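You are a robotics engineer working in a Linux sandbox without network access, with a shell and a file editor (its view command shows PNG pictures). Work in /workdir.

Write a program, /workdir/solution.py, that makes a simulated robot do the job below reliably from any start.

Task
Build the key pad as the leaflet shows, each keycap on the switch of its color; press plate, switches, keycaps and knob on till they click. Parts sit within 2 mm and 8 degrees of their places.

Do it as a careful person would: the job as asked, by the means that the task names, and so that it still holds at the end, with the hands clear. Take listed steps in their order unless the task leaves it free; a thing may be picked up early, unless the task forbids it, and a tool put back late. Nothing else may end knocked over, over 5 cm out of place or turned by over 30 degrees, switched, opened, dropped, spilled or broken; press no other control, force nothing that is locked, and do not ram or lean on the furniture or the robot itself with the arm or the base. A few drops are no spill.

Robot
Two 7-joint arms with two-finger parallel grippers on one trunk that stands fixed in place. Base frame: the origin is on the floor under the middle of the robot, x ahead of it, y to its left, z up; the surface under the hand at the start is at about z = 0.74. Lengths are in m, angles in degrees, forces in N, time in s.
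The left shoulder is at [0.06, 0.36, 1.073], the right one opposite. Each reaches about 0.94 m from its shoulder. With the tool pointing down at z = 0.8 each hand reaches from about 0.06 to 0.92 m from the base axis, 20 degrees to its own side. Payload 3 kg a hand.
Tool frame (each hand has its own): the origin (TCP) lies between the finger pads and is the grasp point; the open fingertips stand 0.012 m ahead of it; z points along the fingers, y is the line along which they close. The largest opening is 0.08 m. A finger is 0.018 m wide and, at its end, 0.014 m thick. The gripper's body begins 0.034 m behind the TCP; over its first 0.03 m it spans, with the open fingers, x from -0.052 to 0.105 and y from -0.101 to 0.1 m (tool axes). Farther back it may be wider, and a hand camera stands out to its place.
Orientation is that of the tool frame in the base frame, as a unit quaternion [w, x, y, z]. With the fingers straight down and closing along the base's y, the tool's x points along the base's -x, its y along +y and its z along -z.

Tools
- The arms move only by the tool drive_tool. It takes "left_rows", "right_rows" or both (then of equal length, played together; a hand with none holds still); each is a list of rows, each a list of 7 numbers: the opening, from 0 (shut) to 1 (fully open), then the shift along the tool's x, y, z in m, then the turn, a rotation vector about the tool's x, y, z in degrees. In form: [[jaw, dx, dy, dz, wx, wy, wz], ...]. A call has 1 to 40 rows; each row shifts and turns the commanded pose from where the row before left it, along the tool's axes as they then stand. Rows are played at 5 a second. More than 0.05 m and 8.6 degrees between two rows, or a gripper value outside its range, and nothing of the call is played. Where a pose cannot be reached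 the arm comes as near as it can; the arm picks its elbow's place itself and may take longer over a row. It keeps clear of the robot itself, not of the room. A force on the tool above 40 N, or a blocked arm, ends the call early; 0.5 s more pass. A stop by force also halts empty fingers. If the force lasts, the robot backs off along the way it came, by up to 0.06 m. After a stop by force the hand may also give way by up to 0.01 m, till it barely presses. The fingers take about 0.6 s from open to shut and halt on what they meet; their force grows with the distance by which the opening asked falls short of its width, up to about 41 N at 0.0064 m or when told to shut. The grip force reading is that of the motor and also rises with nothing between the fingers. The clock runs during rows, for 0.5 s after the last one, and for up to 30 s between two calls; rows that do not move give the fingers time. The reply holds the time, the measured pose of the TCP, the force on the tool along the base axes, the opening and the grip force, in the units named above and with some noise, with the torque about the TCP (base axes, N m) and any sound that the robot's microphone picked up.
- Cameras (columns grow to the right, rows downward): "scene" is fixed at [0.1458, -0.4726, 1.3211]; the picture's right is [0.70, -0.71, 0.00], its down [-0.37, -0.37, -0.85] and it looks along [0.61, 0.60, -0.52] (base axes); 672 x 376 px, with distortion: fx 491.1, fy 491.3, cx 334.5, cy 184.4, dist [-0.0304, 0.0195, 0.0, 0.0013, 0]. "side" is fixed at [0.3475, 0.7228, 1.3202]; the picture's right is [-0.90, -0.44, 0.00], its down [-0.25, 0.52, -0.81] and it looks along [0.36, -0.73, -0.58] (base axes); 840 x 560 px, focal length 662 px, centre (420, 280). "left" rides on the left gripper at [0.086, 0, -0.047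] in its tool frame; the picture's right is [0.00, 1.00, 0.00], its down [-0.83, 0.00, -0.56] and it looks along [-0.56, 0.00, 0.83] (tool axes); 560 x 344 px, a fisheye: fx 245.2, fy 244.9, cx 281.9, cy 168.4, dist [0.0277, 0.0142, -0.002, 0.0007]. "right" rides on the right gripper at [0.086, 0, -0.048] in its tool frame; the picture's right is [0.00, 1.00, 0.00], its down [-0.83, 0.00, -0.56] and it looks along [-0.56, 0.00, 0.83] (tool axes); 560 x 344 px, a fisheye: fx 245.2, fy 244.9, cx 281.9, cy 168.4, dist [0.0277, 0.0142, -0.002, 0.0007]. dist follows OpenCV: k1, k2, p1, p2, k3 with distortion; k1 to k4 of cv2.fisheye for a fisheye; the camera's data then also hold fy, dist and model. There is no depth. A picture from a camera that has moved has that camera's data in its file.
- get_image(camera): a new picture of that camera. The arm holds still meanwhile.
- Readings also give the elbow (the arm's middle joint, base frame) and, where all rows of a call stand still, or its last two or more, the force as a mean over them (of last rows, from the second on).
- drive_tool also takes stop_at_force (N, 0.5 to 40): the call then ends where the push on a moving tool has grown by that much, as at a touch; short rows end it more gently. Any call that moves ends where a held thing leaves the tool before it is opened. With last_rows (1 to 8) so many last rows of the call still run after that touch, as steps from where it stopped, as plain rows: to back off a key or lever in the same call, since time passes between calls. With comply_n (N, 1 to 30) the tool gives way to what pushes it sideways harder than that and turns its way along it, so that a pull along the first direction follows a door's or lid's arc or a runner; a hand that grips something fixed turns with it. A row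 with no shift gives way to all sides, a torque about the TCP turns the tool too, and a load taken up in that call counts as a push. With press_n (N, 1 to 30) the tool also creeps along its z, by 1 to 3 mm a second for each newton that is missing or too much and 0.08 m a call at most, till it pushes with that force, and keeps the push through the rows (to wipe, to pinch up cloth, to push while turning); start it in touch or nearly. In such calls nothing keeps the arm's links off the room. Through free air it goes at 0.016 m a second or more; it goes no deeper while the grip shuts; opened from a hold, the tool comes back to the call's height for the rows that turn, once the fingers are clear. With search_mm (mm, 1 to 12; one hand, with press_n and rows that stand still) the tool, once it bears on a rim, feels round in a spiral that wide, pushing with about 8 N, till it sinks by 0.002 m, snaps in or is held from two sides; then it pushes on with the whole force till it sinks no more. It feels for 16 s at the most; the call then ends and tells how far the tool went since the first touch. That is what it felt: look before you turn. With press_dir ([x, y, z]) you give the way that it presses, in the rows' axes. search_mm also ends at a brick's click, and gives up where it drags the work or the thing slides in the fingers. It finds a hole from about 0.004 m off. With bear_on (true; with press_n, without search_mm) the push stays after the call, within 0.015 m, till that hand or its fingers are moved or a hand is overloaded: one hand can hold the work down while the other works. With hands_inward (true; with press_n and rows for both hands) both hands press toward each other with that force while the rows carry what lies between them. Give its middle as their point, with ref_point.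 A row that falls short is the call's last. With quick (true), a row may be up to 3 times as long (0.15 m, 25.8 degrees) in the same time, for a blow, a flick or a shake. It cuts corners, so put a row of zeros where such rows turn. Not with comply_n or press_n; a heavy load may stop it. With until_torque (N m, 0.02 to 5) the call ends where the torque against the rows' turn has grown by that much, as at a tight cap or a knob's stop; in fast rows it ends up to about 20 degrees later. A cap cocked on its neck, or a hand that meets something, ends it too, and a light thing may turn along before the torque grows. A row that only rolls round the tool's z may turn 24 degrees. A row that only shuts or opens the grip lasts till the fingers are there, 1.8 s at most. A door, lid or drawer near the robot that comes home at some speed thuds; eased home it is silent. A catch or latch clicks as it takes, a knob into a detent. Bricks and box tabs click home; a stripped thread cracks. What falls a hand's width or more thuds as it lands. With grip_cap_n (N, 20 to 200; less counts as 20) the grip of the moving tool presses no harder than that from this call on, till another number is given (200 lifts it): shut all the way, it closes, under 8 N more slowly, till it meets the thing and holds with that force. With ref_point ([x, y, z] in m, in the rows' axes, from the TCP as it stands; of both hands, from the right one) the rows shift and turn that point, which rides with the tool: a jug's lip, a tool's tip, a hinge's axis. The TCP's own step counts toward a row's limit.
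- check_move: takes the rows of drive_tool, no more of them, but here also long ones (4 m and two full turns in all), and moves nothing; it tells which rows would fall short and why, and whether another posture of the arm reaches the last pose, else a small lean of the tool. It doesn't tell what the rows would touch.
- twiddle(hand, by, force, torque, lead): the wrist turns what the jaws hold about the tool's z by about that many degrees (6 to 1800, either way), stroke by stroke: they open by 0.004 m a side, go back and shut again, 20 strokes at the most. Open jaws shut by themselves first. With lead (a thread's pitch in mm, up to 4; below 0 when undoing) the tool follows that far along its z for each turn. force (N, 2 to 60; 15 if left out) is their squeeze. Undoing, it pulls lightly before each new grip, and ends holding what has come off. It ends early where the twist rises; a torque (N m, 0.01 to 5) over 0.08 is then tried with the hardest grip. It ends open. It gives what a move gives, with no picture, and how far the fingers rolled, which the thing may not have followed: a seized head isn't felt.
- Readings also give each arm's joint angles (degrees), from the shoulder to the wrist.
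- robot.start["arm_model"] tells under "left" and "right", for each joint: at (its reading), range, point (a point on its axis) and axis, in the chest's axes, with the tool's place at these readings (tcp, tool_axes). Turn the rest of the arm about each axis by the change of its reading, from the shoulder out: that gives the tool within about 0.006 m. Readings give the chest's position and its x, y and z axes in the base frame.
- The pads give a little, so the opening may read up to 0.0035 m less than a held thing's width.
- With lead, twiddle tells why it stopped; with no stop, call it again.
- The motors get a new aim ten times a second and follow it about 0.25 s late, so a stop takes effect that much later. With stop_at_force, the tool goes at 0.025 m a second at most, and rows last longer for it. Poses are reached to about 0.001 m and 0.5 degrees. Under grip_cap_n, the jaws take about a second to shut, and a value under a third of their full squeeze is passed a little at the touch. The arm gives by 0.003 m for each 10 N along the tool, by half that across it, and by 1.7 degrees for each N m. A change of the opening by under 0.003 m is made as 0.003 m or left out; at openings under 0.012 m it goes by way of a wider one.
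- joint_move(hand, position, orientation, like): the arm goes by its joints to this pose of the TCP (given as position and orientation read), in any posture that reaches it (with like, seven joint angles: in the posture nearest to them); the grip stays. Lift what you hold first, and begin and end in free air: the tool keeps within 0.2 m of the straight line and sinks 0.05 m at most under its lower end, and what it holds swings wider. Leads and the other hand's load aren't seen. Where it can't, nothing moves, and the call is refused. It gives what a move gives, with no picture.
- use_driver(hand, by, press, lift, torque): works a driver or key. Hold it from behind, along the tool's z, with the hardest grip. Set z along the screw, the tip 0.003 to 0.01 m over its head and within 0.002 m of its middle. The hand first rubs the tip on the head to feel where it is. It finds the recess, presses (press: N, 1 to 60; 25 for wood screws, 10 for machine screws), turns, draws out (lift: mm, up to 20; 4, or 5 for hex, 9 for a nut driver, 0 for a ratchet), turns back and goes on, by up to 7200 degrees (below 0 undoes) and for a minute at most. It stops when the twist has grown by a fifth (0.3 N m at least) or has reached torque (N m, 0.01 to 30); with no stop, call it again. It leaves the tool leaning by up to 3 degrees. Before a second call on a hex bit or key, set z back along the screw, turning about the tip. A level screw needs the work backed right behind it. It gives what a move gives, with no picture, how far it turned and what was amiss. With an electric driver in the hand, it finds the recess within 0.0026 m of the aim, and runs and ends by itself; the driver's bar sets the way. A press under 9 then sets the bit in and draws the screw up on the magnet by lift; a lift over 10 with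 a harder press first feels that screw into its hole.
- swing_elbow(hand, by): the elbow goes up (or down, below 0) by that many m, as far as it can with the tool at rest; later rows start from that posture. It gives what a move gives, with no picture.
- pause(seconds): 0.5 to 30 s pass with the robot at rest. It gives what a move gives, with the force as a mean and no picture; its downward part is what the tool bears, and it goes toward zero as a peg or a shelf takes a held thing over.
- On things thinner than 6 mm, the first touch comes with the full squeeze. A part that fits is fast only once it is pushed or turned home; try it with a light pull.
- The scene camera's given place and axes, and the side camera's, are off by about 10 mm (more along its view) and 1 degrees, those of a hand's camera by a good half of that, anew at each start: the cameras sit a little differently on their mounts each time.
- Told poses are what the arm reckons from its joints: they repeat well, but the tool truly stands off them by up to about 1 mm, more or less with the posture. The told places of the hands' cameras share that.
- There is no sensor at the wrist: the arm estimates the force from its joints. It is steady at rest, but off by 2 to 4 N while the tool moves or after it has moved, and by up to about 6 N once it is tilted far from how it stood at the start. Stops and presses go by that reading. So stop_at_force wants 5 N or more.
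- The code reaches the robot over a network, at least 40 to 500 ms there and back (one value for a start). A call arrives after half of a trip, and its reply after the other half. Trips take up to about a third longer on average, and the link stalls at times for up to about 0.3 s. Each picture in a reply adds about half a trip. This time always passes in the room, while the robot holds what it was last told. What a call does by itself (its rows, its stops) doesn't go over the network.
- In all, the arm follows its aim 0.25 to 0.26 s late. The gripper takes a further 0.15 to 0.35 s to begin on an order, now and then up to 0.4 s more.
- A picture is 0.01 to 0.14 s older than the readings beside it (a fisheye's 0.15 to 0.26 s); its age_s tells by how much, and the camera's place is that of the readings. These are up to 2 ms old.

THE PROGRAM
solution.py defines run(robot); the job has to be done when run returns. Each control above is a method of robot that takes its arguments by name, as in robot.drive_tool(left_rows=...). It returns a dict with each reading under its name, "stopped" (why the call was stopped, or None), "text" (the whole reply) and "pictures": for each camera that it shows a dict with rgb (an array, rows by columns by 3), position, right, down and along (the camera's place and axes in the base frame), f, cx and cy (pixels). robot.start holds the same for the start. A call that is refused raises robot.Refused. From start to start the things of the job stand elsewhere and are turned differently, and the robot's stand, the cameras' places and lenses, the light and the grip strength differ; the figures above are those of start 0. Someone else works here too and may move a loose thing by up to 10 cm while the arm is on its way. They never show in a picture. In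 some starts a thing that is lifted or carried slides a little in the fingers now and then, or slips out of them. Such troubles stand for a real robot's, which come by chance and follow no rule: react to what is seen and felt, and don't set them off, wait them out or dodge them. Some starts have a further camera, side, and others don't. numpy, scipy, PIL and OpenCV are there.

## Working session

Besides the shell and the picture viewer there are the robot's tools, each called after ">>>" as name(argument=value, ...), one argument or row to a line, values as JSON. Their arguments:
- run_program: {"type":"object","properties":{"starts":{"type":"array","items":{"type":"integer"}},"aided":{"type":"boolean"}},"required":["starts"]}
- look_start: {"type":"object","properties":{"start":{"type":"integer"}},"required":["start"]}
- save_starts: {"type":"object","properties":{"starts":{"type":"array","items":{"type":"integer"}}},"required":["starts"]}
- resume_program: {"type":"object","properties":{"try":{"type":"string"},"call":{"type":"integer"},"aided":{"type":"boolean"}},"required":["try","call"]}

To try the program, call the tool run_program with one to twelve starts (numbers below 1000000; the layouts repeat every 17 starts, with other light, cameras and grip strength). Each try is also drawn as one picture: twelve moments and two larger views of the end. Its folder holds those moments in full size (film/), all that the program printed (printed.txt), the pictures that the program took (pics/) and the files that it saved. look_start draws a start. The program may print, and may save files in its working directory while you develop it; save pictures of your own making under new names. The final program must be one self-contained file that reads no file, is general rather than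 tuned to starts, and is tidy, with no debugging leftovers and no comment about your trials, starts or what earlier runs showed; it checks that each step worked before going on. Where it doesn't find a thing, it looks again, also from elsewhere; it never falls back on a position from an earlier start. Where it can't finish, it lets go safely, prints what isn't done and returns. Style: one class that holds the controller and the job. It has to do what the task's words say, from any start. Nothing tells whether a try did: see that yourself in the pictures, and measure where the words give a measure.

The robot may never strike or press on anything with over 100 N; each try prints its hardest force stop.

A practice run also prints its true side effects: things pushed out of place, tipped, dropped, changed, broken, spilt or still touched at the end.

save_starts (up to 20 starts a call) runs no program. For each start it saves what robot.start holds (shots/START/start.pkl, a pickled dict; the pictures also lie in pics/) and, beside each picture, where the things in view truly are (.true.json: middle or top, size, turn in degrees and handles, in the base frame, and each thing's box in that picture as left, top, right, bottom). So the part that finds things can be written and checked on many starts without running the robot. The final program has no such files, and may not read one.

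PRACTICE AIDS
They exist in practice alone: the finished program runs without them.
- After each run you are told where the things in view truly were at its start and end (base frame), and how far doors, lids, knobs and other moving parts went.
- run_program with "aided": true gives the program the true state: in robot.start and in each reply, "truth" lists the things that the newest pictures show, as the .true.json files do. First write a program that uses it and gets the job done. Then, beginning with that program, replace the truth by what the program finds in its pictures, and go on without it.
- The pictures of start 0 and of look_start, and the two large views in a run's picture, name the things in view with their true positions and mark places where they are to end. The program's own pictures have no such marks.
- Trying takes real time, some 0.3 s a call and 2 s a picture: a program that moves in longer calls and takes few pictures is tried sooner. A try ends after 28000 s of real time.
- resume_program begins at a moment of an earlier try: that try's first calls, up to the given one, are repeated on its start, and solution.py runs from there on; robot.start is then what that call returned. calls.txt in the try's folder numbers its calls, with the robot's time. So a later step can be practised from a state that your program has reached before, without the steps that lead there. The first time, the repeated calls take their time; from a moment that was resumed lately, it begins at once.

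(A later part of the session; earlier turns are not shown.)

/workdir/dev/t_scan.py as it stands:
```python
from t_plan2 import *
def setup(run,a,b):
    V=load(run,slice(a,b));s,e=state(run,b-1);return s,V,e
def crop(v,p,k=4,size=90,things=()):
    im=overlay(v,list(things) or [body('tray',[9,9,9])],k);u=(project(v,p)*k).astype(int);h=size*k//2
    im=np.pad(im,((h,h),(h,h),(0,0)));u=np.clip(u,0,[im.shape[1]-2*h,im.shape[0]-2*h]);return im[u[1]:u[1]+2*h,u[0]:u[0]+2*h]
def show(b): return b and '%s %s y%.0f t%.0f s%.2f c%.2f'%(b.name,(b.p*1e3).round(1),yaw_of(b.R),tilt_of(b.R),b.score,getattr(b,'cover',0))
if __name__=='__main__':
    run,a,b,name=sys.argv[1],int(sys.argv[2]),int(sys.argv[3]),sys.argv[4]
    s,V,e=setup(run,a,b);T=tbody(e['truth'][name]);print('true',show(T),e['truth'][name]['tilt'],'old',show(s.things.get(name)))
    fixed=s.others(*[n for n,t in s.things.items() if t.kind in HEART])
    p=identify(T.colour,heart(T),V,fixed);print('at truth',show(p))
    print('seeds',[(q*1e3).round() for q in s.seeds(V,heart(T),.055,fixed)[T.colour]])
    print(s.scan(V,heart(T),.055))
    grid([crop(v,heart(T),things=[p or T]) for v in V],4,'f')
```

```bash
cd /workdir && cat src/g_grasp.py
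```

```text
    # ------------------------------------------------------------------------ planning

    def seat_of(self, part):
        """The pose in which a part has to end."""
        pad = self.things[self.pad]
        height = FITS[part.kind].seat - (FITS["plate"].seat if self.pad == "plate" else 0)
        place = KEYS[self.colours.index(part.colour)] if part.colour else SHAFT * (part.kind == "knob")
        return placed(body(part.kind, place + height * UP, colour=part.colour), pad)

    def roll_for(self, part):
        """How far a keycap has to be rolled for the inner finger to clear the cap across from it."""
        if part.kind != "keycap":
            return 0
        across = KEYS[self.colours.index(part.colour)] * [1, -1, 1]
        capped = any(other.kind == "keycap" and norm((other.p - across)[:2]) < MM for other in self.things[self.pad].load)
        return ROLL * np.sign(across[1]) * capped

    def seat_pose(self, held):
        """The builder's pose at which what it holds is in its seat, or None if it has none."""
        seat, obstacles, poses = self.seat_of(held), self.obstacles(held.name), []
        hand, seat.R = relative(body("tool", 0 * UP), held), seat.R @ rot("x", self.roll_for(held))
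        for swing in {"board": [0], "plate": [0], "knob": range(0, 360, 10)}.get(held.kind, range(0, 360, 90)):
            pose = placed(hand, body("seat", seat.p, seat.R @ rot("z", swing)))
            if abs(pose.R[:, 1] @ seat.R[:, 1]) > 0.99 and self.in_reach(self.builder, pose, obstacles, STRETCH + 0.008):
                poses.append(pose)
        return min(poses, key=lambda pose: abs(posture(self.builder, pose).twist - self.builder.twist.mean()), default=None)

    def can_work_on(self, pad, stretch=STRETCH):
        """Whether the builder can get at all the seats of the pad."""
        obstacles = self.obstacles(self.pad)
        return all(any(self.in_reach(self.builder, placed(body("tool", seat + 45 * MM * UP, R), pad), obstacles, stretch)
                       for R in (rot("x", ROLL * (seat[1] < 0)) @ pointing(swing) for swing in (0, 180)))
                   for seat in [*KEYS, SHAFT])

    def plan_grip(self, name, arms):
        """The best way for one of the arms to take a part, or None. If it is square, the builder can fit the part."""
        part, obstacles, around = self.things[name], self.obstacles(name), self.obstacles(name, "table")
        best, floor = None, self.things["table"].p[2] + 0.6 * MM * (part.kind in HEART)
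        options = [(grip.cost + (20 * (not grip.square) if arm is self.builder else 27), grip, arm)
                   for grip, arm in product(grips_of(part), arms)]
        for least, grip, arm in sorted(options, key=lambda option: option[0]):
            if best and least >= best.cost:
                break
            pose, square = body("tool", grip.p, grip.R), grip.square and arm is self.builder
            if norm(pose.p - arm.length * pose.R[:, 2] - arm.shoulder) > STRETCH + arm.offset:
                continue
            for play, toll in ((4 * MM, 0), (2.5 * MM, 1), (1.5 * MM, 3)):
                fingers = finger_boxes(pose, grip.width - 2 * MM, grip.span + 2 * play)
                room = clearance(fingers, around, 2.5 * MM)
                cost = least + toll + (2.5 - room / MM) * 2
                if room < 0.6 * MM or lowest(fingers) < floor or (best and cost >= best.cost):
                    continue
                stand = posture(arm, pose)
                cost += abs(stand.twist - arm.twist.mean()) / 100 + 30 * max(stand.stretch - 0.66, 0) + 12 * sum(
                    norm(bad.p - pose.p) < 4 * MM and abs(bad.R[:, 1] @ pose.R[:, 1]) > 0.97 for bad in self.bad_grips)
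                if not self.in_reach(arm, pose, obstacles) or (square and not self.seat_pose(relative(part, pose))):
                    break
                if not best or cost < best.cost:
                    best = copy(grip)
                    best.arm, best.pose, best.square, best.cost, best.span = arm, pose, square, cost, grip.span + 2 * play
        return best

    def ground(self, place):
        """The point of the table, or of a tray's floor, at a place."""
        point = np.array([*place, self.things["table"].p[2]])
        inside = any((np.abs((point - tray.p) @ tray.R) < np.array(TRAY_SHAPE) / 2 * MM).all()
                     for tray in self.things.values() if tray.kind == "tray")
        return point + 4 * MM * inside * UP

    def plan_drop(self):
        """The pose at which to set down what is held: upright, on a free place where the builder can take it."""
        held, obstacles, around = self.arm.held, self.obstacles(), self.obstacles("table")
        tool, pad, small = self.tool(), self.things[self.pad], held.kind in HEART
        yaw, width, options = yaw_and_lean(tool.R)[0], FITS[held.kind].width, []
        for place in map(self.ground, product(np.arange(0.42, 0.82, 0.012), np.arange(-0.55, 0.55, 0.012))):
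            if all(norm((place - arm.shoulder)[:2]) < 0.765 for arm in (self.builder, self.arm)):
                room = next((room for room in (28, 18, 9) if clearance(
                    [box(body("place", place), *slab(*[width / MM / 2 + room] * 2, 2, 30))], around, MM) > 0), None)
                if room:
                    cost = norm(place - tool.p) + norm(place - pad.p) / 2 - 6 * room * MM
                    options += [(cost + 0.05 * rank, place, lean) for rank, lean in enumerate(rightings(held)[:16:3])]
        for _, place, lean in sorted(options, key=lambda option: option[0])[:1500]:
            for swing in (0, 30, -30, 60, -60, 90, -90, 135, -135, 180):
                pose = body("tool", 0 * UP, pointing(yaw + swing) @ rot("y", lean))
                pose.p = place - placed(held, pose).p
                pose.p[2] += place[2] + 0.5 * MM - lowest(self.front_boxes(pose, 12 * MM))
                facing = yaw + swing if small else yaw_of(placed(held, pose).R)
                again = [body("tool", place + 16 * MM * UP, pointing(facing + angle)) for angle in range(0, 360, 90 if small else 180)]
                if (clearance(self.front_boxes(raised(pose, 6 * MM), 12 * MM), around) > 4 * MM
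                        and self.in_reach(self.arm, pose, obstacles, STRETCH - 0.005)
                        and any(self.in_reach(self.builder, grip, obstacles, STRETCH - 0.01) and
                                clearance(finger_boxes(grip, width, width + 16 * MM), around) > 0 for grip in again)):
                    return pose
        raise RuntimeError("there is no free place to set it down")

    def plan_drag(self, name, suits):
        """Where to put the fingers and which way to go to slide a thing to a place that suits, or None."""
        thing, around, obstacles = self.things[name], self.obstacles(name, "table"), self.obstacles(name)
        small, options = thing.kind in HEART, []
        middle, R, half = boxes_of(thing)[0]
        top = middle + (np.abs(R[2]) @ half - 2 * MM if small else half[2]) * UP
        least = min(clearance(boxes_of(raised(thing, 3 * MM)), around), 0) - 2 * MM
        for angle in range(0, 360, 15):
            way = (rot("z", yaw_of(R)) if small else R) @ rot("z", angle)[:, 0]
            way[2] = max(way[2], 0)
            for distance in np.arange(1, 40) * 4 * MM:
                moved = body(thing.kind, thing.p + way * distance, R)
                if clearance(boxes_of(raised(moved, 3 * MM)), around) < least or way[2] * distance > 12 * MM:
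                    break
                if distance > 15 * MM and suits(moved):
                    options.append((distance * self.chance.uniform(1, 2), way, distance))
                    break
        outward = np.cross(unit((top - self.arm.shoulder) * [1, 1, 0]), UP)
        for lean, (_, way, distance) in product((0, 12, 22), sorted(options, key=lambda option: option[0])):
            spots = [(top, (x, y, 0)) for x in (0, 5, -5) for y in (7, -7, 11, -11)]
            if name == "base":
                spots = [(thing.p + post + 23.5 * MM * UP, (0, 0, 0)) for post in sorted(POSTS @ R.T, key=lambda post: -post @ way)]
            for (spot, offset), swing in product(spots, (0, 180, 90, 270)):
                pose = body("tool", spot, pointing(heading(way) + swing, np.radians(lean) * outward))
                pose.p += pose.R @ offset * MM
                pose.p -= TIP * pose.R[:, 2]
                pose.p[2] += spot[2] - lowest(finger_boxes(pose, 0, 0))
                path = [body("tool", pose.p + way * step, pose.R) for step in np.linspace(0, distance, 6)]
                if all(self.in_reach(self.arm, step, obstacles) and clearance(
                        finger_boxes(step, 0, PINCH * (name == "base")), around) > 0.5 * MM for step in path):
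                    return pose, way * distance * [1, 1, 0]
        return None

    # ------------------------------------------------------------------------ handling

    def lower(self, goal):
        """Feels its way down to a pose; gives how far above it the hand has stayed."""
        for _ in range(2):
            before = self.tool().p[2]
            if not self.go(goal, 2 * MM, stop_at_force=7) or before - self.tool().p[2] < 1 * MM:
                break
        return self.tool().p[2] - goal.p[2]

    def pick(self, name, grip, views):
        """Takes a part and lifts it."""
        part = self.things[name]
        hand = relative(grip.pose, part)
        self.arm.jaw = grip.span / OPENING
        self.travel(raised(grip.pose, 32 * MM))
        last = self.look()
        check = copy(part)
        fit([check], [last], (2, 2, 0.3, 0, 0, 1), self.others(name))
        if check.score < 0.4 and part.kind in HEART:
            raise RuntimeError(f"the {name} is not where it was")
        fit([part], views + [last], (1, 1, 1, 0, 0, 2), self.others(name), (3, 2, 1.5))
        pose = placed(hand, part)
        self.bad_grips.append(pose)
        self.misses += 1
        self.settle(raised(pose, 12 * MM))
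        standing = part.kind in HEART and tilt_of(part.R) < 5
        height = lowest(finger_boxes(pose, 0, 0)) - part.p[2]
        deeper = height + 3 * MM if standing else grip.deeper
        touch = self.lower(raised(pose, -deeper)) - deeper
        if touch > 1.5 * MM:
            raise RuntimeError(f"a finger has met something beside the {name}")
        if standing:
            error = (touch + height) * (abs(touch + height) < 2.2 * MM)
            part.p[2] += error
            self.settle(raised(pose, error))
        self.set_jaw(grip.width - SQUEEZE, 6)
        if not self.arm.jaw * OPENING + MM < self.width() < grip.width + 1.5 * MM:
            self.set_jaw(grip.span)
            raise RuntimeError(f"the fingers have not taken hold of the {name}")
        self.bad_grips, self.misses = [], 0
        self.arm.held = gripped(self.things.pop(name), self.tool(), grip.middle)
        self.arm.held.chances = grip.square * (2 if part.kind in HEART else 4)
        self.shift(24 * MM * UP, step=6 * MM)
        self.set_jaw(0, 3)
        if self.width() < 0.6 * grip.width:
            self.note_loss()

    def drag(self, name, suits):
        """Slides a part by its top, or the base by a post, to a place that suits; tells whether there is one."""
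        plan = self.plan_drag(name, suits)
        if not plan:
            return False
        pose, way = plan
        self.arm.jaw = PINCH / OPENING * (name == "base")
        self.travel(raised(pose, 30 * MM), rest=6)
        if name == "base":
            self.lower(pose)
            self.set_jaw(0)
            self.shift(way + MM * UP, step=4 * MM, stop_at_force=15)
            self.set_jaw(PINCH)
        else:
            self.lower(raised(pose, -4 * MM))
            self.shift(way, step=3 * MM, press_n=5, press_dir=(-UP @ pose.R).tolist())
        self.shift(35 * MM * UP, step=7 * MM)
        self.things[name].p += way
        return True

    def move_base(self, away_from=None):
        """Slides the base to a place where the builder can work on it, well away from a part that lies against it."""
        self.use(self.builder)
        yaw, around = heading(self.things["base"].p - self.arm.shoulder), self.obstacles("base", "table")
        if away_from or self.sight("base", (10, 0, 120), yaw) and not self.can_work_on(self.things["base"]):
            if not self.drag("base", lambda base: self.can_work_on(base, STRETCH - 0.01) and (
                    clearance(boxes_of(base), stack(boxes_of(away_from)), 0.1) > 50 * MM if away_from
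                    else clearance(boxes_of(base), around) > 10 * MM)):
                raise RuntimeError("there is no better place for the base")
            self.locate("base", yaw)

    def make_room(self, name):
        """Frees a part that the fingers can't get at: by taking a neighbour away, or by sliding it or the base."""
        part, around = self.things[name], self.obstacles(name, "table")
        near = [other for other in self.things.values() if other.kind in HEART and other.name != name
                and norm(other.p - part.p) < 0.06 and self.plan_grip(other.name, self.arms)]
        if near and name == self.todo[0]:
            self.take(min(near, key=lambda other: norm(other.p - part.p)).name)
        elif not self.drag(name, lambda moved: has_room(moved, around)):
            if self.pad != "base":
                raise RuntimeError(f"there is no way to take hold of the {name}")
            self.move_base(part)

    def take(self, name):
        """Looks at a part and picks it up; if there is no room for the fingers, it makes room."""
        part, planned = self.things[name], self.plan_grip(name, self.arms)
        self.engage(planned.arm if planned else min(self.arms, key=lambda arm: norm(arm.shoulder - part.p)))
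        yaw = yaw_and_lean(planned.pose.R)[0] if planned else heading(part.p - self.arm.shoulder)
        self.arm.jaw = 0.45 if part.kind in HEART else 1.0
        views = self.inspect(name, yaw) if part.kind in HEART else self.locate(name, yaw)
        if not views:
            return self.hunt(name)
        if name == self.todo[0] and part.kind != "switch" and self.arm is self.builder and self.is_seated(name, views):
            return self.finish(name)
        grip, best = self.plan_grip(name, [self.arm]), self.plan_grip(name, self.arms)
        if self.misses > 2 or not planned and not best:
            self.misses = 0
            self.make_room(name)
        elif grip and (grip.square or grip.cost < best.cost + 8):
            self.pick(name, grip, views)

    def release(self, play=5 * MM):
        """Opens the fingers a little and draws them up; the part stays."""
        part, self.arm.held = placed(self.arm.held, self.tool()), None
        self.set_jaw(self.width() + play, 4)
        self.shift(28 * MM * UP, step=7 * MM)
        return part

    def set_down(self):
        pose = self.plan_drop()
        self.travel(raised(pose, 10 * MM))
        self.lower(pose)
        part = self.release(11 * MM)
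        self.things[part.name] = part

    def push(self, seated):
        """Presses straight down toward a pose until there is a click, then eases off; tells whether it came."""
        self.play([], 2)
        start, idle, clicks, total = self.tool().p, self.force(), self.clicks, np.zeros(3)
        while self.clicks == clicks and total[2] > -0.045:
            height = self.tool().p[2] - seated.p[2]
            if height < -4 * MM or height > 6 * MM and norm(self.force() - idle) > 18:
                break
            step = np.r_[np.round((self.force() - idle)[:2] / 4), -2 if norm(self.force()) < 33 else -1] * MM
            total += step
            if self.shift(step):
                return self.clicks > clicks
        self.shift(self.tool().p - start - total, step=4 * MM)
        return self.clicks > clicks

    def press(self, part):
        """Presses a part home with the shut fingertips on its top; tells whether it has clicked."""
        seat, top = self.seat_of(part), BULK[part.kind][0][1][2] * MM
        swings = (pointing(yaw_of(seat.R) + swing) for swing in (0, 180))
        pose = min((body("tool", seat.p + (top + TIP) * UP, R) for R in swings), key=lambda pose: norm(
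            turn_of(pose.R.T @ self.tool().R)))
        self.arm.jaw = 0
        self.travel(raised(pose, 20 * MM), rest=6)
        self.settle(raised(pose, (4 + 10 * (part.kind == "knob")) * MM))
        self.lower(raised(pose, 1 * MM))
        clicked = self.push(pose)
        self.shift(28 * MM * UP, step=7 * MM)
        return clicked

    def feel_in(self, pose, clear, caught):
        """Lowers the held part into its seat, rubbing it lightly round on a rim; tells whether it has sunk in."""
        clicks, depth = self.clicks, pose.p[2] + caught - 3 * MM
        self.settle(raised(pose, clear))
        for radius in (1, 1, 2, 2, 1, 0):
            stopped = self.shift((depth - self.tool().p[2]) * UP, step=2 * MM, stop_at_force=7)
            tool = self.tool()
            ease = 0 if stopped else round(tool.p[2] - depth, 3)
            sunk = self.clicks > clicks or tool.p[2] - pose.p[2] < caught
            if sunk or not radius:
                break
            circle = [(0, 0), *np.round(ring(0 * UP, radius * 1.1, 0, 8 * radius)[0][:, :2], 3), (radius * MM, 0), (0, 0)]
            self.play([body("tool", tool.p + [x, y, ease - MM], tool.R) for x, y in circle], 1)
        if ease:
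            self.shift(ease * UP)
        return sunk

    def feel_stem(self, pose):
        """How high over its seat the held keycap is when it rests on the stem, beside its socket."""
        beside = body("tool", pose.p + 4.5 * MM * self.things[self.pad].R[:, 0], pose.R)
        self.settle(raised(beside, 10 * MM))
        height = self.lower(beside)
        self.shift(5 * MM * UP)
        return height

    def check_hold(self, view):
        """Measures how the part lies in the fingers, as it may have slid."""
        held, view = self.arm.held, Record(**{**vars(view), "blocks": blinds(view.tool, self.width())})
        tries = [placed(body(held.kind, held.p + [x * MM, 0, 0], held.R, held.colour), view.tool)
                 for x in (0, -3, 3, -6, 6, -9, 9, -12, 12)]
        for part in tries:
            fit([part], [view], (1.5, 1.5, 1.5, 4, 4, 2), (), (8, 5, 3, 2, 1.5))
        part = max(tries, key=lambda part: part.score)
        seen = relative(part, view.tool)
        if held.kind not in HEART:
            if part.score < 0.7:
                raise RuntimeError(f"it is not plain to see how the {held.name} is held")
            held.p, held.R = seen.p, seen.R
        return seen, part.score

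    def aim(self):
        pose = self.seat_pose(self.arm.held)
        if not pose:
            raise RuntimeError(f"the seat of the {self.arm.held.name} is out of reach")
        return pose

    def line_up(self):
        """Brings the held part over its seat and looks at both; gives the hand's pose with the part seated."""
        for again in range(3):
            pose, views = self.aim(), []
            if self.pad == "base" or again:
                side = np.sign((pose.p - self.tool().p) @ pose.R[:, 1]) * (-1) ** again
                views = [self.sight(self.pad, (10, 100 * side, 65), yaw_and_lean(pose.R)[0])]
            self.travel(raised(self.aim(), 35 * MM))
            views.append(self.look())
            self.check_hold(views[-1])
            if self.track(self.pad, views):
                return self.aim()
        raise RuntimeError("the pad is not where it was")

    def is_seated(self, name, views):
        """Whether the views show that a part lies in its seat, pressed home or not."""
        part, small = self.things[name], self.things[name].kind in HEART
        if norm(part.p - self.seat_of(part).p) > 15 * MM or small and not self.track(self.pad, views):
            return False
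        off = relative(part, self.seat_of(part))
        if not small:
            return off.p[2] < FITS[name].caught and tilt_of(part.R) < 1.1 + 0.7 * (name == "plate") and abs(yaw_of(off.R)) < 8
        return (norm(off.p[:2]) < 2 * MM and off.p[2] < FITS[part.kind].caught + 0.8 * MM and tilt_of(off.R) < 12
                and (name == "knob" or abs(wrap(yaw_of(off.R), 90)) < 8))

    def note_fitted(self, name):
        """From now on a part belongs to the pad."""
        seat, pad = self.seat_of(self.things.pop(name)), self.things[self.pad]
        if name == "plate":
            seat.load = [relative(part, seat) for part in with_load(self.things.pop("base"))]
            self.things[name], self.pad = seat, name
        else:
            pad.load = pad.load + [relative(seat, pad)]
        self.todo.remove(name)

    def finish(self, name):
        """Presses home a part that lies in its seat. The board only lies on the posts."""
        part, pad = self.things[name], self.things[self.pad]
        if part.kind not in HEART:
            pad.p, pad.R = np.r_[part.p[:2], pad.p[2]], rot("z", yaw_of(part.R))
        if name != "board" and not self.press(part):
            raise RuntimeError(f"the {name} doesn't click in")
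        self.note_fitted(name)

    def insert(self):
        """Puts the held part into its seat. If it doesn't click in from the fingers, it is left lying there."""
        held, sizes, clicks = self.arm.held, FITS[self.arm.held.kind], self.clicks
        held.chances -= 1
        pose, rolled = self.line_up(), self.roll_for(held)
        if rolled:
            height = self.feel_stem(pose)
            sunk = self.feel_in(pose, height + 3 * MM, height - 1.5 * MM)
        else:
            sunk = self.feel_in(pose, sizes.clear, sizes.caught)
            if held.kind in HEART and self.clicks == clicks:
                sunk = self.push(pose) or held.kind != "switch" and self.tool().p[2] - pose.p[2] < sizes.caught
        if not sunk:
            raise RuntimeError(f"the {held.name} doesn't go in")
        self.things[held.name] = self.release(3.4 * MM if held.colour else 6 * MM)
        if self.clicks > clicks:
            self.note_fitted(held.name)
        elif rolled:
            self.things[held.name].R = self.seat_of(held).R
```

```bash
cd /workdir && cat src/h_job.py src/z_run.py src/f_look.py
```

```text
    # ------------------------------------------------------------------------ the job

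    def prepare(self):
        """The builder gets to know its camera, the large parts with their tray, and the table's height."""
        views, name = self.calibrate("plate"), self.arm.name + " tray"
        trays = [body("tray", self.things[name].p, self.things[name].R @ rot("z", swing)) for swing in (0, 90)]
        for tray in trays:
            fit([tray], views, (15, 15, 3, 0.3, 0.3, 4), self.others(name), (24, 16, 12, 8, 5, 3, 2))
        self.things[name] = max(trays, key=lambda tray: tray.score)
        self.things[name].load = [body("ribs", 0 * UP)]
        self.locate("base", heading(self.things["base"].p - self.arm.shoulder))
        self.arm.level = self.things["table"].p[2] = self.things["base"].p[2]

    def orient(self):
        """The base is the same both ways round: the way that suits the arm better is taken."""
        base, costs = self.things["base"], []
        for _ in range(2):
            base.R = base.R @ rot("z", 180)
            grips = [self.plan_grip(name, self.arms) for name in ("board", "plate")]
            costs.append((sum(grip.cost if grip else 100 for grip in grips) + 60 * (not self.can_work_on(base)), base.R))
        base.R = min(costs, key=lambda cost: cost[0])[1]

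    def advance(self, name):
        """Makes the next step toward fitting a part: finding, taking, moving or righting it, putting it in."""
        held = self.arm.held
        if held and held.name == name and held.chances:
            self.insert()
        elif held:
            self.set_down()
        elif self.pad == "base" and not self.can_work_on(self.things["base"], STRETCH + 0.006):
            self.move_base()
        elif name in self.things:
            self.take(name)
        else:
            self.hunt(name)

    def recover(self):
        """Draws the hand up if it is near something."""
        if not self.is_free(self.tool(), self.obstacles(), 1):
            self.shift(25 * MM * UP, step=6 * MM)

    def attempt(self, step, *details):
        """Makes a step; tells whether it went well."""
        try:
            step(*details)
            return True
        except (RuntimeError, self.robot.Refused) as trouble:
            print(f"Trouble: {trouble}.")
            if step != self.recover:
                self.attempt(self.recover)
            return False

    def build(self):
        """Follows the leaflet's steps for as long as they succeed."""
        self.attempt(self.survey)
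        for step in (self.prepare, self.read_leaflet):
            if not any(self.attempt(step) for _ in range(3)):
                return
        self.orient()
        self.todo = ["board", "plate"] + [f"{colour} {kind}" for kind in TAPERS for colour in self.colours] + ["knob"]
        for name in list(self.todo):
            for _ in range(PATIENCE):
                self.attempt(self.advance, name)
                if name not in self.todo:
                    break
            else:
                return

    def leave(self):
        """Sets down what is still held, clears the hand away and says how the job stands."""
        if self.arm.held:
            self.attempt(self.set_down)
        self.attempt(self.park)
        print("Not done: " + ", ".join(self.todo) + "." if self.todo else "The key pad is built.")


def run(robot):
    builder = KeyPadBuilder(robot)
    builder.build()
    builder.leave()

    # ------------------------------------------------------------------------ looking

    def hand_view(self, picture):
        view, tool = make_view(picture), self.tool()
        set_mount(view, self.arm.mount)
        view.tool, view.blocks = tool, blinds(tool, self.width()) + self.held_boxes(tool)
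        self.arm.view = view
        return view

    def look(self):
        return self.hand_view(self.call("get_image", camera=self.arm.name)["pictures"][self.arm.name])

    def would_see(self, pose, points):
        """The share of the points that the hand's camera would show from a pose."""
        view = Record(**vars(self.arm.view))
        camera = placed(relative(body("camera", view.p, view.R), view.tool), pose)
        view.p, view.R = camera.p, camera.R
        blocks = blinds(pose, self.width()) + self.held_boxes(pose)
        return np.mean(in_picture(view, project(view, points), 12) & ~hidden(view.p, points, blocks))

    def view(self, point, at, yaw=None, lean=(0, 0, 0)):
        """Takes a picture with a point at a place (mm) in the tool's frame, or as near to that as can be."""
        yaw = yaw_and_lean(self.tool().R)[0] if yaw is None else yaw
        obstacles, inward = self.obstacles(), unit((self.arm.shoulder - point) * [1, 1, 0])
        points = ring(point, 12, 0, 6)[0]
        changes = product((0, 15, -15, 30, -30, 60, -60, 90, -90, 135, -135, 180), (0, 10, 20, 40, 70), (0, 15, 30, 50, 80, 120))
        for swing, up, back in sorted(changes, key=lambda change: abs(change[0]) + change[1] * 1.5 + change[2] * 1.2):
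            R = pointing(yaw + swing) @ turn(np.radians(lean))
            pose = body("tool", point - R @ np.array(at) * MM + (up * UP + back * inward) * MM, R)
            if self.is_free(pose, obstacles) and self.would_see(pose, points) == 1:
                self.travel(pose)
                return self.look()
        raise RuntimeError("there is no place to look from")

    def others(self, *but):
        """The things that can hide part of another."""
        return [part for name, thing in self.things.items() if name not in but and name != "table"
                for part in with_load(thing) if part.kind not in HEART or part.score or part is not thing]

    def survey(self):
        """Finds the leaflet, the trays and the large parts in the first pictures."""
        pictures = self.robot.start["pictures"]
        views = [make_view(pictures[name]) for name in ("scene", "side") if name in pictures]
        for self.arm in self.arms:
            views.append(self.hand_view(pictures[self.arm.name]))
        for kind, level in LEVELS.items():
            self.things[kind] = max((search(kind, view, ROOM[0] + level * UP, *ROOM[1:])[0]
                                     for view in (views if kind == "leaflet" else views[-2:])), key=lambda m: m.score)
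        self.builder, self.helper = sorted(self.arms, key=lambda arm: norm(arm.shoulder - self.things["base"].p))
        for arm in self.arms:
            tray = max(search("tray", arm.view, *ROOM, count=2), key=lambda tray: tray.p[1] * arm.side)
            self.things[arm.name + " tray"] = tray
        self.arm = self.helper
        self.use(self.builder)

    def match(self, name, view, span):
        """The pose of a large thing that lies within a span of where it was, or None."""
        old, table = self.things[name], self.things["table"].p[2]
        levels = [0] if old.kind not in FITS else [FITS[name].seat] if name == self.pad else np.array([4, 16, 28, 40]) * MM
        thing = max((search(old.kind, view, [*old.p[:2], table + level], (span, span), 2 * MM)[0] for level in levels),
                    key=lambda m: m.score)
        if old.kind == "base" and thing.R[:, 0] @ old.R[:, 0] < 0:
            thing.R = thing.R @ rot("z", 180)
        thing.load, likeness = old.load, thing.score
        lean = 6 if old.kind in ("board", "plate") else 1
        fit([thing], [view], (8, 8, 8, lean, lean, 4), self.others(name), (12, 8, 5, 3, 2))
        return thing if likeness > 0.5 and thing.score > 0.5 else None

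    def track(self, name, views, slack=(3, 3, 2, 1, 1, 2)):
        """Refines the pose of a large thing; tells whether the views bear it out."""
        thing = copy(self.things[name])
        fit([thing], views, slack, self.others(name), (8, 5, 3, 2, 1.5))
        if thing.score < 0.62 or thing.edges < 20:
            return False
        self.things[name] = thing
        return True

    def sight(self, name, at, yaw):
        """Gets a large thing into view. If it isn't where it was, it is looked for from higher up."""
        for height in (180, 300, 0):
            view = self.view(self.things[name].p, at, yaw)
            thing = self.match(name, view, 0.11)
            if thing and norm(thing.p - self.things[name].p) > 30 * MM:
                self.things[name] = thing
                view = self.view(thing.p, at, yaw)
                thing = self.match(name, view, 0.03)
            if thing:
                self.things[name] = thing
                return view
            if height:
                view = self.view(self.things[name].p, (20, at[1], height), yaw + height / 4)
                self.things[name] = self.match(name, view, height * MM) or self.things[name]
        raise RuntimeError(f"the {name} is not to be seen")

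    def locate(self, name, yaw):
        """Measures the pose of a large thing from two sides."""
        views = [self.sight(name, (10, 35, 85), yaw)]
        views.append(self.view(self.things[name].p, (10, -35, 85), yaw))
        if not self.track(name, views, (3, 3, 3, 3, 3, 2)):
            raise RuntimeError(f"the views of the {name} don't agree")
        return views

    def calibrate(self, name):
        """Finds how the hand's camera sits on its mount, from views all round the plate or a tray."""
        arm, height = self.arm, 75 if name == "plate" else 115
        arm.mount[:], yaw = 0, heading(self.things[name].p - arm.shoulder)
        views = [self.sight(name, (25, 0, height) if name == "plate" else (-10, 0, 160), yaw)]
        rough = self.things[name]
        for swing, aside, lean in ((20, 0, (0, 0, 0)), (75, 70, (0, 0, 0)), (75, -70, (0, 0, 0)), (110, 0, (18, 0, 0)),
                                   (180, -60, (0, 0, 0)), (180, 60, (0, 0, 0)), (140, 0, (-18, -15, 0))):
            views.append(self.view(rough.p, (25, aside, height), yaw - arm.side * swing, lean))
        for swing in (0, 90):
            thing, arm.mount[:] = body(rough.kind, rough.p, rough.R @ rot("z", swing)), 0
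            for count in range(1, len(views) + 1):
                set_mount(views[count - 1], arm.mount)
                fit([thing], views[:count], (8, 8, 8, 3, 3, 4), self.others(name), (16, 12, 8, 5, 3, 2, 1.5), arm.mount)
            if thing.score > 0.85:
                self.things[name] = thing
                return views
        raise RuntimeError(f"the views of the {name} don't agree")

    def read_leaflet(self):
        """Learns from the leaflet which colour goes where."""
        for height, aside in ((110, 0), (150, 30), (90, -30)):
            old = self.things["leaflet"]
            panel = old.p + old.R @ on_leaflet(np.zeros((1, 3)))[0]
            view = self.view(panel, (-20, aside, height), yaw_of(old.R) + 90)
            leaflet = search("leaflet", view, old.p, (0.11, 0.11), 2 * MM)[0]
            self.colours = colours_on(leaflet, view)
            if leaflet.score > 0.75 and self.colours:
                self.things["leaflet"] = leaflet
                self.track("leaflet", [view], (5, 5, 0.5, 0.1, 0.1, 3))
                return
        raise RuntimeError("the leaflet could not be read")

    def seeds(self, views, middle, span, large):
        """Places round a point where a small part may be, by colour (None for the knob)."""
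        seeds, cell = {colour: [] for colour in [*HUES, None]}, 1.3 * MM
        for level in (10, 18, 26, 34, 44):
            centre = np.array([*middle[:2], self.things["table"].p[2] + level * MM])
            if level > 18 and all(norm(thing.p - centre) > span + 0.08 for thing in large if thing.kind in FITS or
                                  thing.kind == "base"):
                break
            layouts = [(view, *lay_out(view, centre, span, cell, large)) for view in views]
            for colour in seeds:
                if colour or level > 10:
                    seeds[colour] += [(strength, centre + [*where * cell, 0 if colour else -8 * MM])
                                      for where, strength in spots(colour, layouts, cell, 4)]
        return {colour: [seed for _, seed in sorted(found, key=lambda spot: -spot[0])[:8]]
                for colour, found in seeds.items()}

    def is_likely(self, part, fixed):
        """Whether a small part fits its views well enough and lies on something, not in it."""
        knob, lying = part.kind == "knob", tilt_of(part.R) % 135 > 45
        if part.score < 0.5 or part.cover < 0.3 + 0.1 * knob or part.worth < 1.05 + 0.1 * knob or knob and lying and self.todo[0] != "knob":
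            return False
        walls = stack(boxes_of(self.things["table"], *(other for other in fixed if other.kind != "board" or lying)))
        return (clearance(boxes_of(raised(part, 5 * MM)), walls) > -3 * MM
                and clearance(boxes_of(part), self.obstacles(part.name)) < 6 * MM)

    def scan(self, views, middle, span):
        """Notes the loose small parts that some views show round a point; gives their names."""
        for name, thing in self.things.items():
            if thing.kind == "tray" and norm(thing.p - middle) < span + 0.15:
                self.track(name, views, (4, 4, 0.5, 0.1, 0.1, 2))
        loose = [thing for thing in self.things.values() if thing.kind in HEART]
        fixed, found = self.others(*(thing.name for thing in loose)), []
        # A keycap may hide its own switch.
        shown = [part for part in fixed if part.kind != "switch" or self.todo[0] != f"{part.colour} keycap"]
        for colour, seeds in self.seeds(views, middle, span, shown).items():
            for seed in [heart(old) for old in loose if old.colour == colour and norm(old.p - middle) < span] + seeds:
                sure = [part for part in shown if part.kind in HEART] + [part for part in found if part.worth > 1.4]
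                if any(in_line(part, seed, views) for part in sure if colour in (None, part.colour)):
                    continue
                part = identify(colour, seed, views, shown + [other for other in found if other.colour != colour])
                if part and part.name not in [other.name for other in fixed] and self.is_likely(part, shown):
                    rivals = [other.name for other in found if other.name == part.name or other.colour == colour
                              and (in_line(other, heart(part), views) or in_line(part, heart(other), views))]
                    if all(other.worth < part.worth for other in found if other.name in rivals):
                        found = [other for other in found if other.name not in rivals] + [part]
        for old in loose:
            if any(norm(heart(old) - heart(part)) < 12 * MM for part in found):
                del self.things[old.name]
        for part in found:
            flat = body(part.kind, part.p, rot("z", yaw_of(part.R)), part.colour)
            fit([flat], views, (1, 1, 1, 0, 0, 3), shown + [other for other in found if other is not part], (3, 2, 1.5))
            self.things[part.name] = flat if tilt_of(part.R) < 20 and flat.score > part.score - 0.12 else part
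        return [part.name for part in found]

    def inspect(self, name, yaw):
        """Looks closely at where a part is thought to be; gives the views if it is there."""
        point = heart(self.things[name])
        views = [self.view(point, at, yaw) for at in ((50, 45, 50), (25, -40, 50))]
        if name not in self.scan(views, point, 55 * MM):
            return None
        return views if norm(heart(self.things[name]) - point) < 15 * MM else self.inspect(name, yaw)

    def hunt(self, name):
        """Looks for a small part: first round where it was, then all over the table."""
        start = self.things.get(name, self.things[self.helper.name + " tray"]).p * [1, 1, 0] + TABLE * UP
        places = [np.array([x, y, TABLE]) for x in (0.45, 0.64, 0.83) for y in np.arange(-0.5, 0.51, 0.2)]
        for place in [start] + sorted(places, key=lambda place: norm(place - start)):
            self.engage(min(self.arms, key=lambda arm: norm(arm.shoulder - place) - 0.08 * (arm is self.arm)))
            yaw = heading(place - self.arm.shoulder) + self.chance.uniform(-15, 15)
            try:
                views = [self.view(place, (-15, aside, 130), yaw + swing)
                         for aside, swing in ((50, 0), (-50, 0), (0, -90 * self.arm.side))]
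            except RuntimeError:
                continue
            for tray in (arm.name + " tray" for arm in self.arms):
                if norm(self.things[tray].p - place) < 0.12:
                    self.things[tray] = self.match(tray, views[-1], 0.11) or self.things[tray]
            if name in self.scan(views, place, 0.17):
                return
        raise RuntimeError(f"the {name} is not to be found")

    def engage(self, arm):
        """Lets an arm work; before its first task the helper gets to know its camera and the small parts."""
        self.use(arm)
        if arm.level is None:
            name = arm.name + " tray"
            views = self.calibrate(name)
            arm.level = self.things["table"].p[2] = self.things[name].p[2]
            self.scan(views, self.things[name].p, 0.2)
```

```bash
cd /workdir && sed -n 1,90p src/a_geom.py; cat src/c_parts.py; cat dev/t_far.py; cat v/sa.txt
```

```text
"""Builds the key pad: circuit board, plate, six switches, six keycaps and the knob.

Lengths are in metres; angles are in degrees unless they are parts of a rotation vector.
A body's frame has z up and its origin in the middle of its underside; for the board and
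the plate it lies in the top face, with x toward the knob.
"""
from copy import copy
from itertools import product
from types import SimpleNamespace as Record

import cv2
import numpy as np
from scipy.signal import fftconvolve
from scipy.spatial.transform import Rotation

MM = 1e-3
UP = np.array([0.0, 0.0, 1.0])
TOOL_DOWN = np.diag([-1.0, 1.0, -1.0])

# The kit.
KEYS = np.array([[x, y, 0] for y in (15, -15) for x in (-39, -13, 13)]) * MM
SHAFT = np.array([46, 0, 0]) * MM
POSTS = np.array([[x, y, 0] for x in (-59, 59) for y in (-22, 22)]) * MM
# Stacked tapers: (width at the foot, width at the top, z of the foot, z of the top), in mm.
TAPERS = {"switch": [(15.6, 15.6, 5.0, 6.0), (14.8, 12.4, 6.0, 11.0)],
          "keycap": [(18.0, 18.0, 0.0, 5.0), (18.0, 14.5, 5.0, 9.9)]}
# The switch's black housing and its white stem, likewise.
HOUSING, STEM = (12.6, 13.8, 0.0, 5.0), (4.4, 4.4, 11.0, 15.0)
HEART = {"switch": 8 * MM, "keycap": 5 * MM, "knob": 8.2 * MM}
# The colours: lowest hue, highest hue, least saturation.
HUES = {"red": (-25, 11, 0.22), "orange": (11, 35, 0.31), "yellow": (35, 75, 0.31), "green": (85, 165, 0.28),
        "blue": (200, 248, 0.18), "purple": (248, 330, 0.14)}
# In mm: the base's length, width, height and fillet; the width and height of the brass on its posts,
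# bare and with the board on; the knob's top radius, height and side radius; a tray's size.
BASE_SHAPE = (146.0, 73.9, 14.5, 5.7)
FLANGE, COLLAR = (11.3, 17.8), (8.0, 20.0)
KNOB_SHAPE = (10.3, 16.0, 10.4)
TRAY_SHAPE = (209.2, 179.2, 9.2)
TABLE = 0.74
LEAFLET_LEAN = np.radians(30)

# Where to look for things: the middle of the table, the span round it and the step.
ROOM = (np.array([0.68, 0, TABLE]), (0.36, 0.6), 3 * MM)
LEVELS = {"leaflet": 0, "base": 0, "board": 15 * MM, "plate": 19 * MM}

# For each kind of part, in mm: its width between the fingers; the z of its widest place; how far
# beyond that the fingertips may go when it is to be fitted; the z of its seat over the base's
# underside; how high over the seat it is clear of it; and how high over it it has found its way in.
FITS = {kind: Record(width=width * MM, waist=waist * MM, depths=np.array(depths) * MM, seat=seat * MM,
                     clear=clear * MM, caught=caught * MM)
        for kind, width, waist, depths, seat, clear, caught in (
            ("board", 58, -1, (3.6, 2.6, 1.6, -0.7), 20, 15, 1.7),
            ("plate", 58, -1.5, (4.5, 3.5, 2.5, -0.5), 25, 11, 3.2),
            ("switch", 15.6, 5.5, (-1.3,), 20, 7.5, 2.9),
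            ("keycap", 18, 3.5, (1.4,), 31.6, 7, 2.6),
            ("knob", 20.8, 8, (2.0, 0.0, -3.0), 29, 14.5, 11.0))}

# The robot: fingertips beyond the TCP, widest opening, longest span from shoulder to wrist.
TIP = 12.3 * MM
OPENING = 0.08
PINCH = 16 * MM
SQUEEZE = 4.5 * MM
STRETCH = 0.702
LEANS = (-22, 42)
ROLL = 9
PARK = np.array([0.56, 0.52, 1.08])
# The most steps that are spent on one part.
PATIENCE = 30


# ---------------------------------------------------------------------------- geometry

def rot(axis, degrees):
    return Rotation.from_euler(axis, degrees, degrees=True).as_matrix()


def turn(vector):
    return Rotation.from_rotvec(vector).as_matrix()


def turn_of(matrix):
    return Rotation.from_matrix(matrix).as_rotvec()


def yaw_of(matrix):
    return heading(matrix[:, 0])


def heading(way):
    return np.degrees(np.arctan2(way[1], way[0]))


# ---------------------------------------------------------------------------- small parts

def heart(part):
    return part.p + part.R[:, 2] * HEART[part.kind]


def lay_out(view, middle, span, cell, others, below=0):
    """The pixels that show a level square round a point, and which of them see on to a depth below it."""
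    steps = np.arange(-round(span / cell), round(span / cell) + 1) * cell
    grid = middle + np.dstack([*np.meshgrid(steps, steps), np.zeros((len(steps),) * 2)])
    uv, few = project(view, grid), grid[::3, ::3]
    few = few + (few - view.p) * below / (view.p[2] - middle[2])
    behind = hidden(view.p, few.reshape(-1, 3), view.blocks + boxes_of(*others)).reshape(few.shape[:2])
    sight = in_picture(view, uv) & ~behind.repeat(3, 0).repeat(3, 1)[:len(steps), :len(steps)]
    return uv, sight & (grid[..., 2] < view.p[2] - 0.45 * norm(grid - view.p))


def evidence(view, colour, uv, close=False):
    """What speaks for a part: its colour (-1 to 1); for the knob, edges with twice their angle as the phase.

    In a close look the colour is judged by how the middle stands out from its surroundings.
    """
    if colour:
        vivid, least, weight = sample(painted(view, colour), uv), HUES[colour][2], 1
        if close:
            rim = norm(np.dstack(np.indices(vivid.shape)) / len(vivid) - 0.5)
            inside, outside = np.percentile(vivid[rim < 0.13], 65), np.percentile(vivid[abs(rim - 0.3) < 0.05], 65)
            least, weight = min(least + 0.03, (inside + outside) / 2), np.clip((inside - outside) / 0.15, 0, 1)
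        return np.clip((vivid - least) * 24, -1, 1) * weight
    gy, gx = np.gradient(sample(feature(view, "shade"), uv))
    tensor = cv2.GaussianBlur(np.dstack([gx * gx - gy * gy, 2 * gx * gy, gx * gx + gy * gy]), (0, 0), 0.7)
    plain = np.clip(-np.max([evidence(view, name, uv) for name in HUES], 0), 0, 1)
    return (tensor[..., 0] + 1j * tensor[..., 1]) / (tensor[..., 2] + 0.04 ** 2) * cv2.erode(plain, np.ones((3, 3)))


def correlate(image, kernel):
    return fftconvolve(image, kernel[::-1, ::-1].conj(), "same").real


def spots(colour, layouts, cell, count):
    """Where the views agree on a patch of a colour, or on the knob's top: a list of (cell, strength)."""
    steps = np.arange(-round(13 * MM / cell), round(13 * MM / cell) + 1) * cell / MM
    offsets = steps + 1j * steps[:, None]
    kernel = np.exp(-(np.abs(offsets) / 7.5) ** 3 if colour
                    else 2j * np.angle(offsets) - (np.abs(offsets) - KNOB_SHAPE[0]) ** 2)
    kernel /= np.abs(kernel).sum()
    total = sum(correlate(evidence(view, colour, uv) * sight, kernel) for view, uv, sight in layouts)
    seen = sum(correlate(sight * 1.0, np.abs(kernel)) for _, _, sight in layouts)
    score = (total + seen * bool(colour)) / (1 + bool(colour)) / np.maximum(seen, 1.7)
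    found = []
    for _ in range(count):
        row, column = np.unravel_index(score.argmax(), score.shape)
        if score[row, column] > 0.3:
            found.append((np.array([column, row]) - len(score) // 2, score[row, column]))
        cv2.circle(score, (int(column), int(row)), int(13 * MM / cell), 0, -1)
    return found


def sketch(part, view, shadow, size):
    """How a part shows in the evidence; shadow maps points to the cells of a square of that size."""
    if part.kind == "knob":
        image = np.zeros((size, size), complex)
        points, tangents, _ = edges_of(part, view)["any"]
        if tilt_of(part.R) % 135 > 45:
            flutes, out = join([ring(0 * UP, KNOB_SHAPE[2], z, 24) for z in (5.5, 11)])
            flutes = flutes[out @ unit((view.p - part.p) @ part.R) > 0.5]
            points, tangents = np.vstack([points, flutes]), np.vstack([tangents, np.tile(UP, (len(flutes), 1))])
        a, b = (shadow(q @ part.R.T + part.p) for q in (points, points + tangents * MM))
        columns, rows = np.clip(np.round(a).astype(int), 0, size - 1).T
        image[rows, columns] = -np.exp(2j * np.arctan2(*(b - a).T[::-1])) * 10
        return image
    image, height = np.zeros((size, size), np.uint8), (view.p - part.p) @ part.R[:, 2] / MM
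    layers = [(taper, 255) for taper in TAPERS[part.kind]] + [(HOUSING, 0), (STEM, 0)] * (part.kind == "switch")
    for taper, paint in sorted(layers, key=lambda layer: -max(layer[0][2] - height, height - layer[0][3])):
        blur = np.array([1, 1, 0, 0]) * (-1.2 if paint else 0.8)
        corners = shadow(taper_corners(*taper + blur) @ part.R.T + part.p)
        cv2.fillConvexPoly(image, cv2.convexHull(np.round(corners * 16).astype(np.int32)), paint, cv2.LINE_8, 4)
    return image / 255


def is_bare(part, view):
    """Whether a view shows the knob's body, or a switch's stem, without the colour of the other parts."""
    if part.kind == "knob":
        return all(evidence(view, colour, project(view, heart(part))[None, None])[0, 0] < 0.5 for colour in HUES)
    stem, top = (sample(painted(view, part.colour), project(view, ring(0 * UP, *circle, 8)[0] @ part.R.T + part.p)[None])
                 for circle in ((1, 14), (5, 11)))
    return stem.min() < 0.8 * np.median(top)


def in_line(part, point, views):
    """Whether most views show a part in line with a point."""
    return np.mean([hidden(view.p, (2 * point - view.p)[None], boxes_of(part))[0] for view in views]) > 0.5


def hollow_end(knob, views):
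    """Below 0 if the views show the knob's hole in its underside or none in its top, above 0 if the reverse."""
    vote, disc = 0, np.vstack([ring(0 * UP, radius, 0, 10)[0] for radius in (1, 2.5, 4.5)])
    for view in views:
        facing = unit(view.p - heart(knob)) @ knob.R[:, 2]
        end = heart(knob) + np.sign(facing) * HEART["knob"] * knob.R[:, 2]
        shades = sample(feature(view, "shade"), project(view, end + disc @ knob.R.T)[None])
        vote += facing * (abs(facing) > 0.3) * np.clip(np.ptp(shades) - 0.45, -0.3, 0.3)
    return vote


def attitudes(tilts):
    """The ways a square part can lie at some tilts."""
    return [rot("z", yaw) @ rot("y", tilt) for tilt in tilts for yaw in range(0, 360 if tilt % 180 else 90, 15)]


def identify(colour, spot, views, others):
    """The part of a colour (the knob, if None) that best explains the views round a spot."""
    cell, half = 0.6 * MM, 50
    looks = []
    for view in views:
        uv, sight = lay_out(view, spot, half * cell, cell, others)
        if sight[half - 15:half + 16, half - 15:half + 16].mean() > 0.6:
            looks.append((view, evidence(view, colour, uv, True) * sight))
    looks = sorted(looks, key=lambda look: norm(look[0].p - spot))[:4]
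    if len(looks) < 2:
        return None
    shifts = np.array(list(product(range(-6, 7), range(-6, 7), range(-6, 7, 2)))) * MM

    def shadow(view, points):
        rays = points - view.p
        return (view.p + rays * ((spot[2] - view.p[2]) / rays[:, 2:]) - spot)[:, :2] / cell + half

    def place(kind, R):
        part, total = body(kind, spot - R[:, 2] * HEART[kind], R, colour), 0
        for view, image in looks:
            kernel = sketch(part, view, lambda points: shadow(view, points) - 20, 61)
            total = total + sample(correlate(image, kernel), shadow(view, spot + shifts)[None])[0]
        part.p, part.match = part.p + shifts[total.argmax()], total.max()
        return part

    def refine(part):
        fit([part], [view for view, _ in looks], (2, 2, 2, 10, 10, 10), others, (4, 3, 2, 1.5))
        sketches = np.array([sketch(part, view, lambda points: shadow(view, points), 2 * half + 1) for view, _ in looks])
        seen = sketches * [lay_out(view, spot, half * cell, cell, others, (spot - heart(part))[2])[1] for view, _ in looks]
        part.match = (seen.conj() * [image for _, image in looks]).real.sum()
        part.cover = part.match / max(np.abs(seen).sum(), 0.6 * np.abs(sketches).sum())
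        if ((not colour or part.kind == "switch" and tilt_of(part.R) < 75)
                and np.mean([is_bare(part, view) for view, _ in looks]) < 0.5):
            part.match = part.cover = 0
        return part

    def merit(part):
        explained = part.match / max(1, *(other.match for other in tried)) if colour else part.cover / 2
        return explained + 0.5 * part.score + 0.06 * (tilt_of(part.R) < 20)

    tried, most = [], 0
    for tilts in ((0, 180), (30, 65, 100, 135)) if colour else ((0,), (90,)):
        for kind in TAPERS if colour else ["knob"]:
            placings = sorted((place(kind, R) for R in attitudes(tilts)), key=lambda part: -part.match)
            most = max(most, placings[0].match * bool(colour))
            rough = [next(part for part in placings if abs(tilt_of(part.R) - tilt) < 1) for tilt in tilts]
            tried += [refine(part) for part in rough if part.match > 0.6 * most or not tried]
        best = max(tried, key=merit)
        if best.score > 0.85 and best.cover > 0.8:
            break
    if not colour and hollow_end(best, [view for view, _ in looks]) > 0:
        best.p, best.R = 2 * heart(best) - best.p, best.R @ rot("y", 180)
    best.worth = best.score + best.cover
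    return best
from t_scans import *
from t_scan import show
run='037_start1';E=list(entries(run));e=E[-1];s=builder(run,e);n='purple switch';part=s.things[n];print(show(part),e['truth'][n]['centre'],e['truth'][n]['tilt'],s.builder.name)
for k,t in s.things.items(): print('  ',k,(t.p*1e3).round(),round(yaw_of(t.R)))
ob=s.obstacles(n);around=s.obstacles(n,'table');out=[]
for g in grips_of(part):
    pose=body('tool',g.p,g.R)
    for arm in s.arms:
        st=posture(arm,pose)
        if st.stretch<.715:
            f=finger_boxes(pose,g.width-2*MM,g.span+3*MM)
            out.append((arm.name,round(st.stretch,3),round(st.twist),round(yaw_and_lean(g.R)[0]),round(180-tilt_of(g.R)),'hand %.0f'%(clearance([box(pose,*c) for c in HAND_BULK],ob)*1e3),'links',[round(clearance([l],ob)*1e3) for l in st.links],'fing %.1f low %.1f'%(clearance(f,around)*1e3,lowest(f)*1e3-740)))
for o in sorted(out,key=lambda o:o[1])[:60:4]: print(o)
print([a.twist for a in s.arms])
037_start1 32 40 None     tilt ['purple keycap']
037_start1 80 83 orange switch ghost ['purple switch']    
037_start1 done 21 133s
037_start3 61 64 blue switch     tilt ['red keycap']
```

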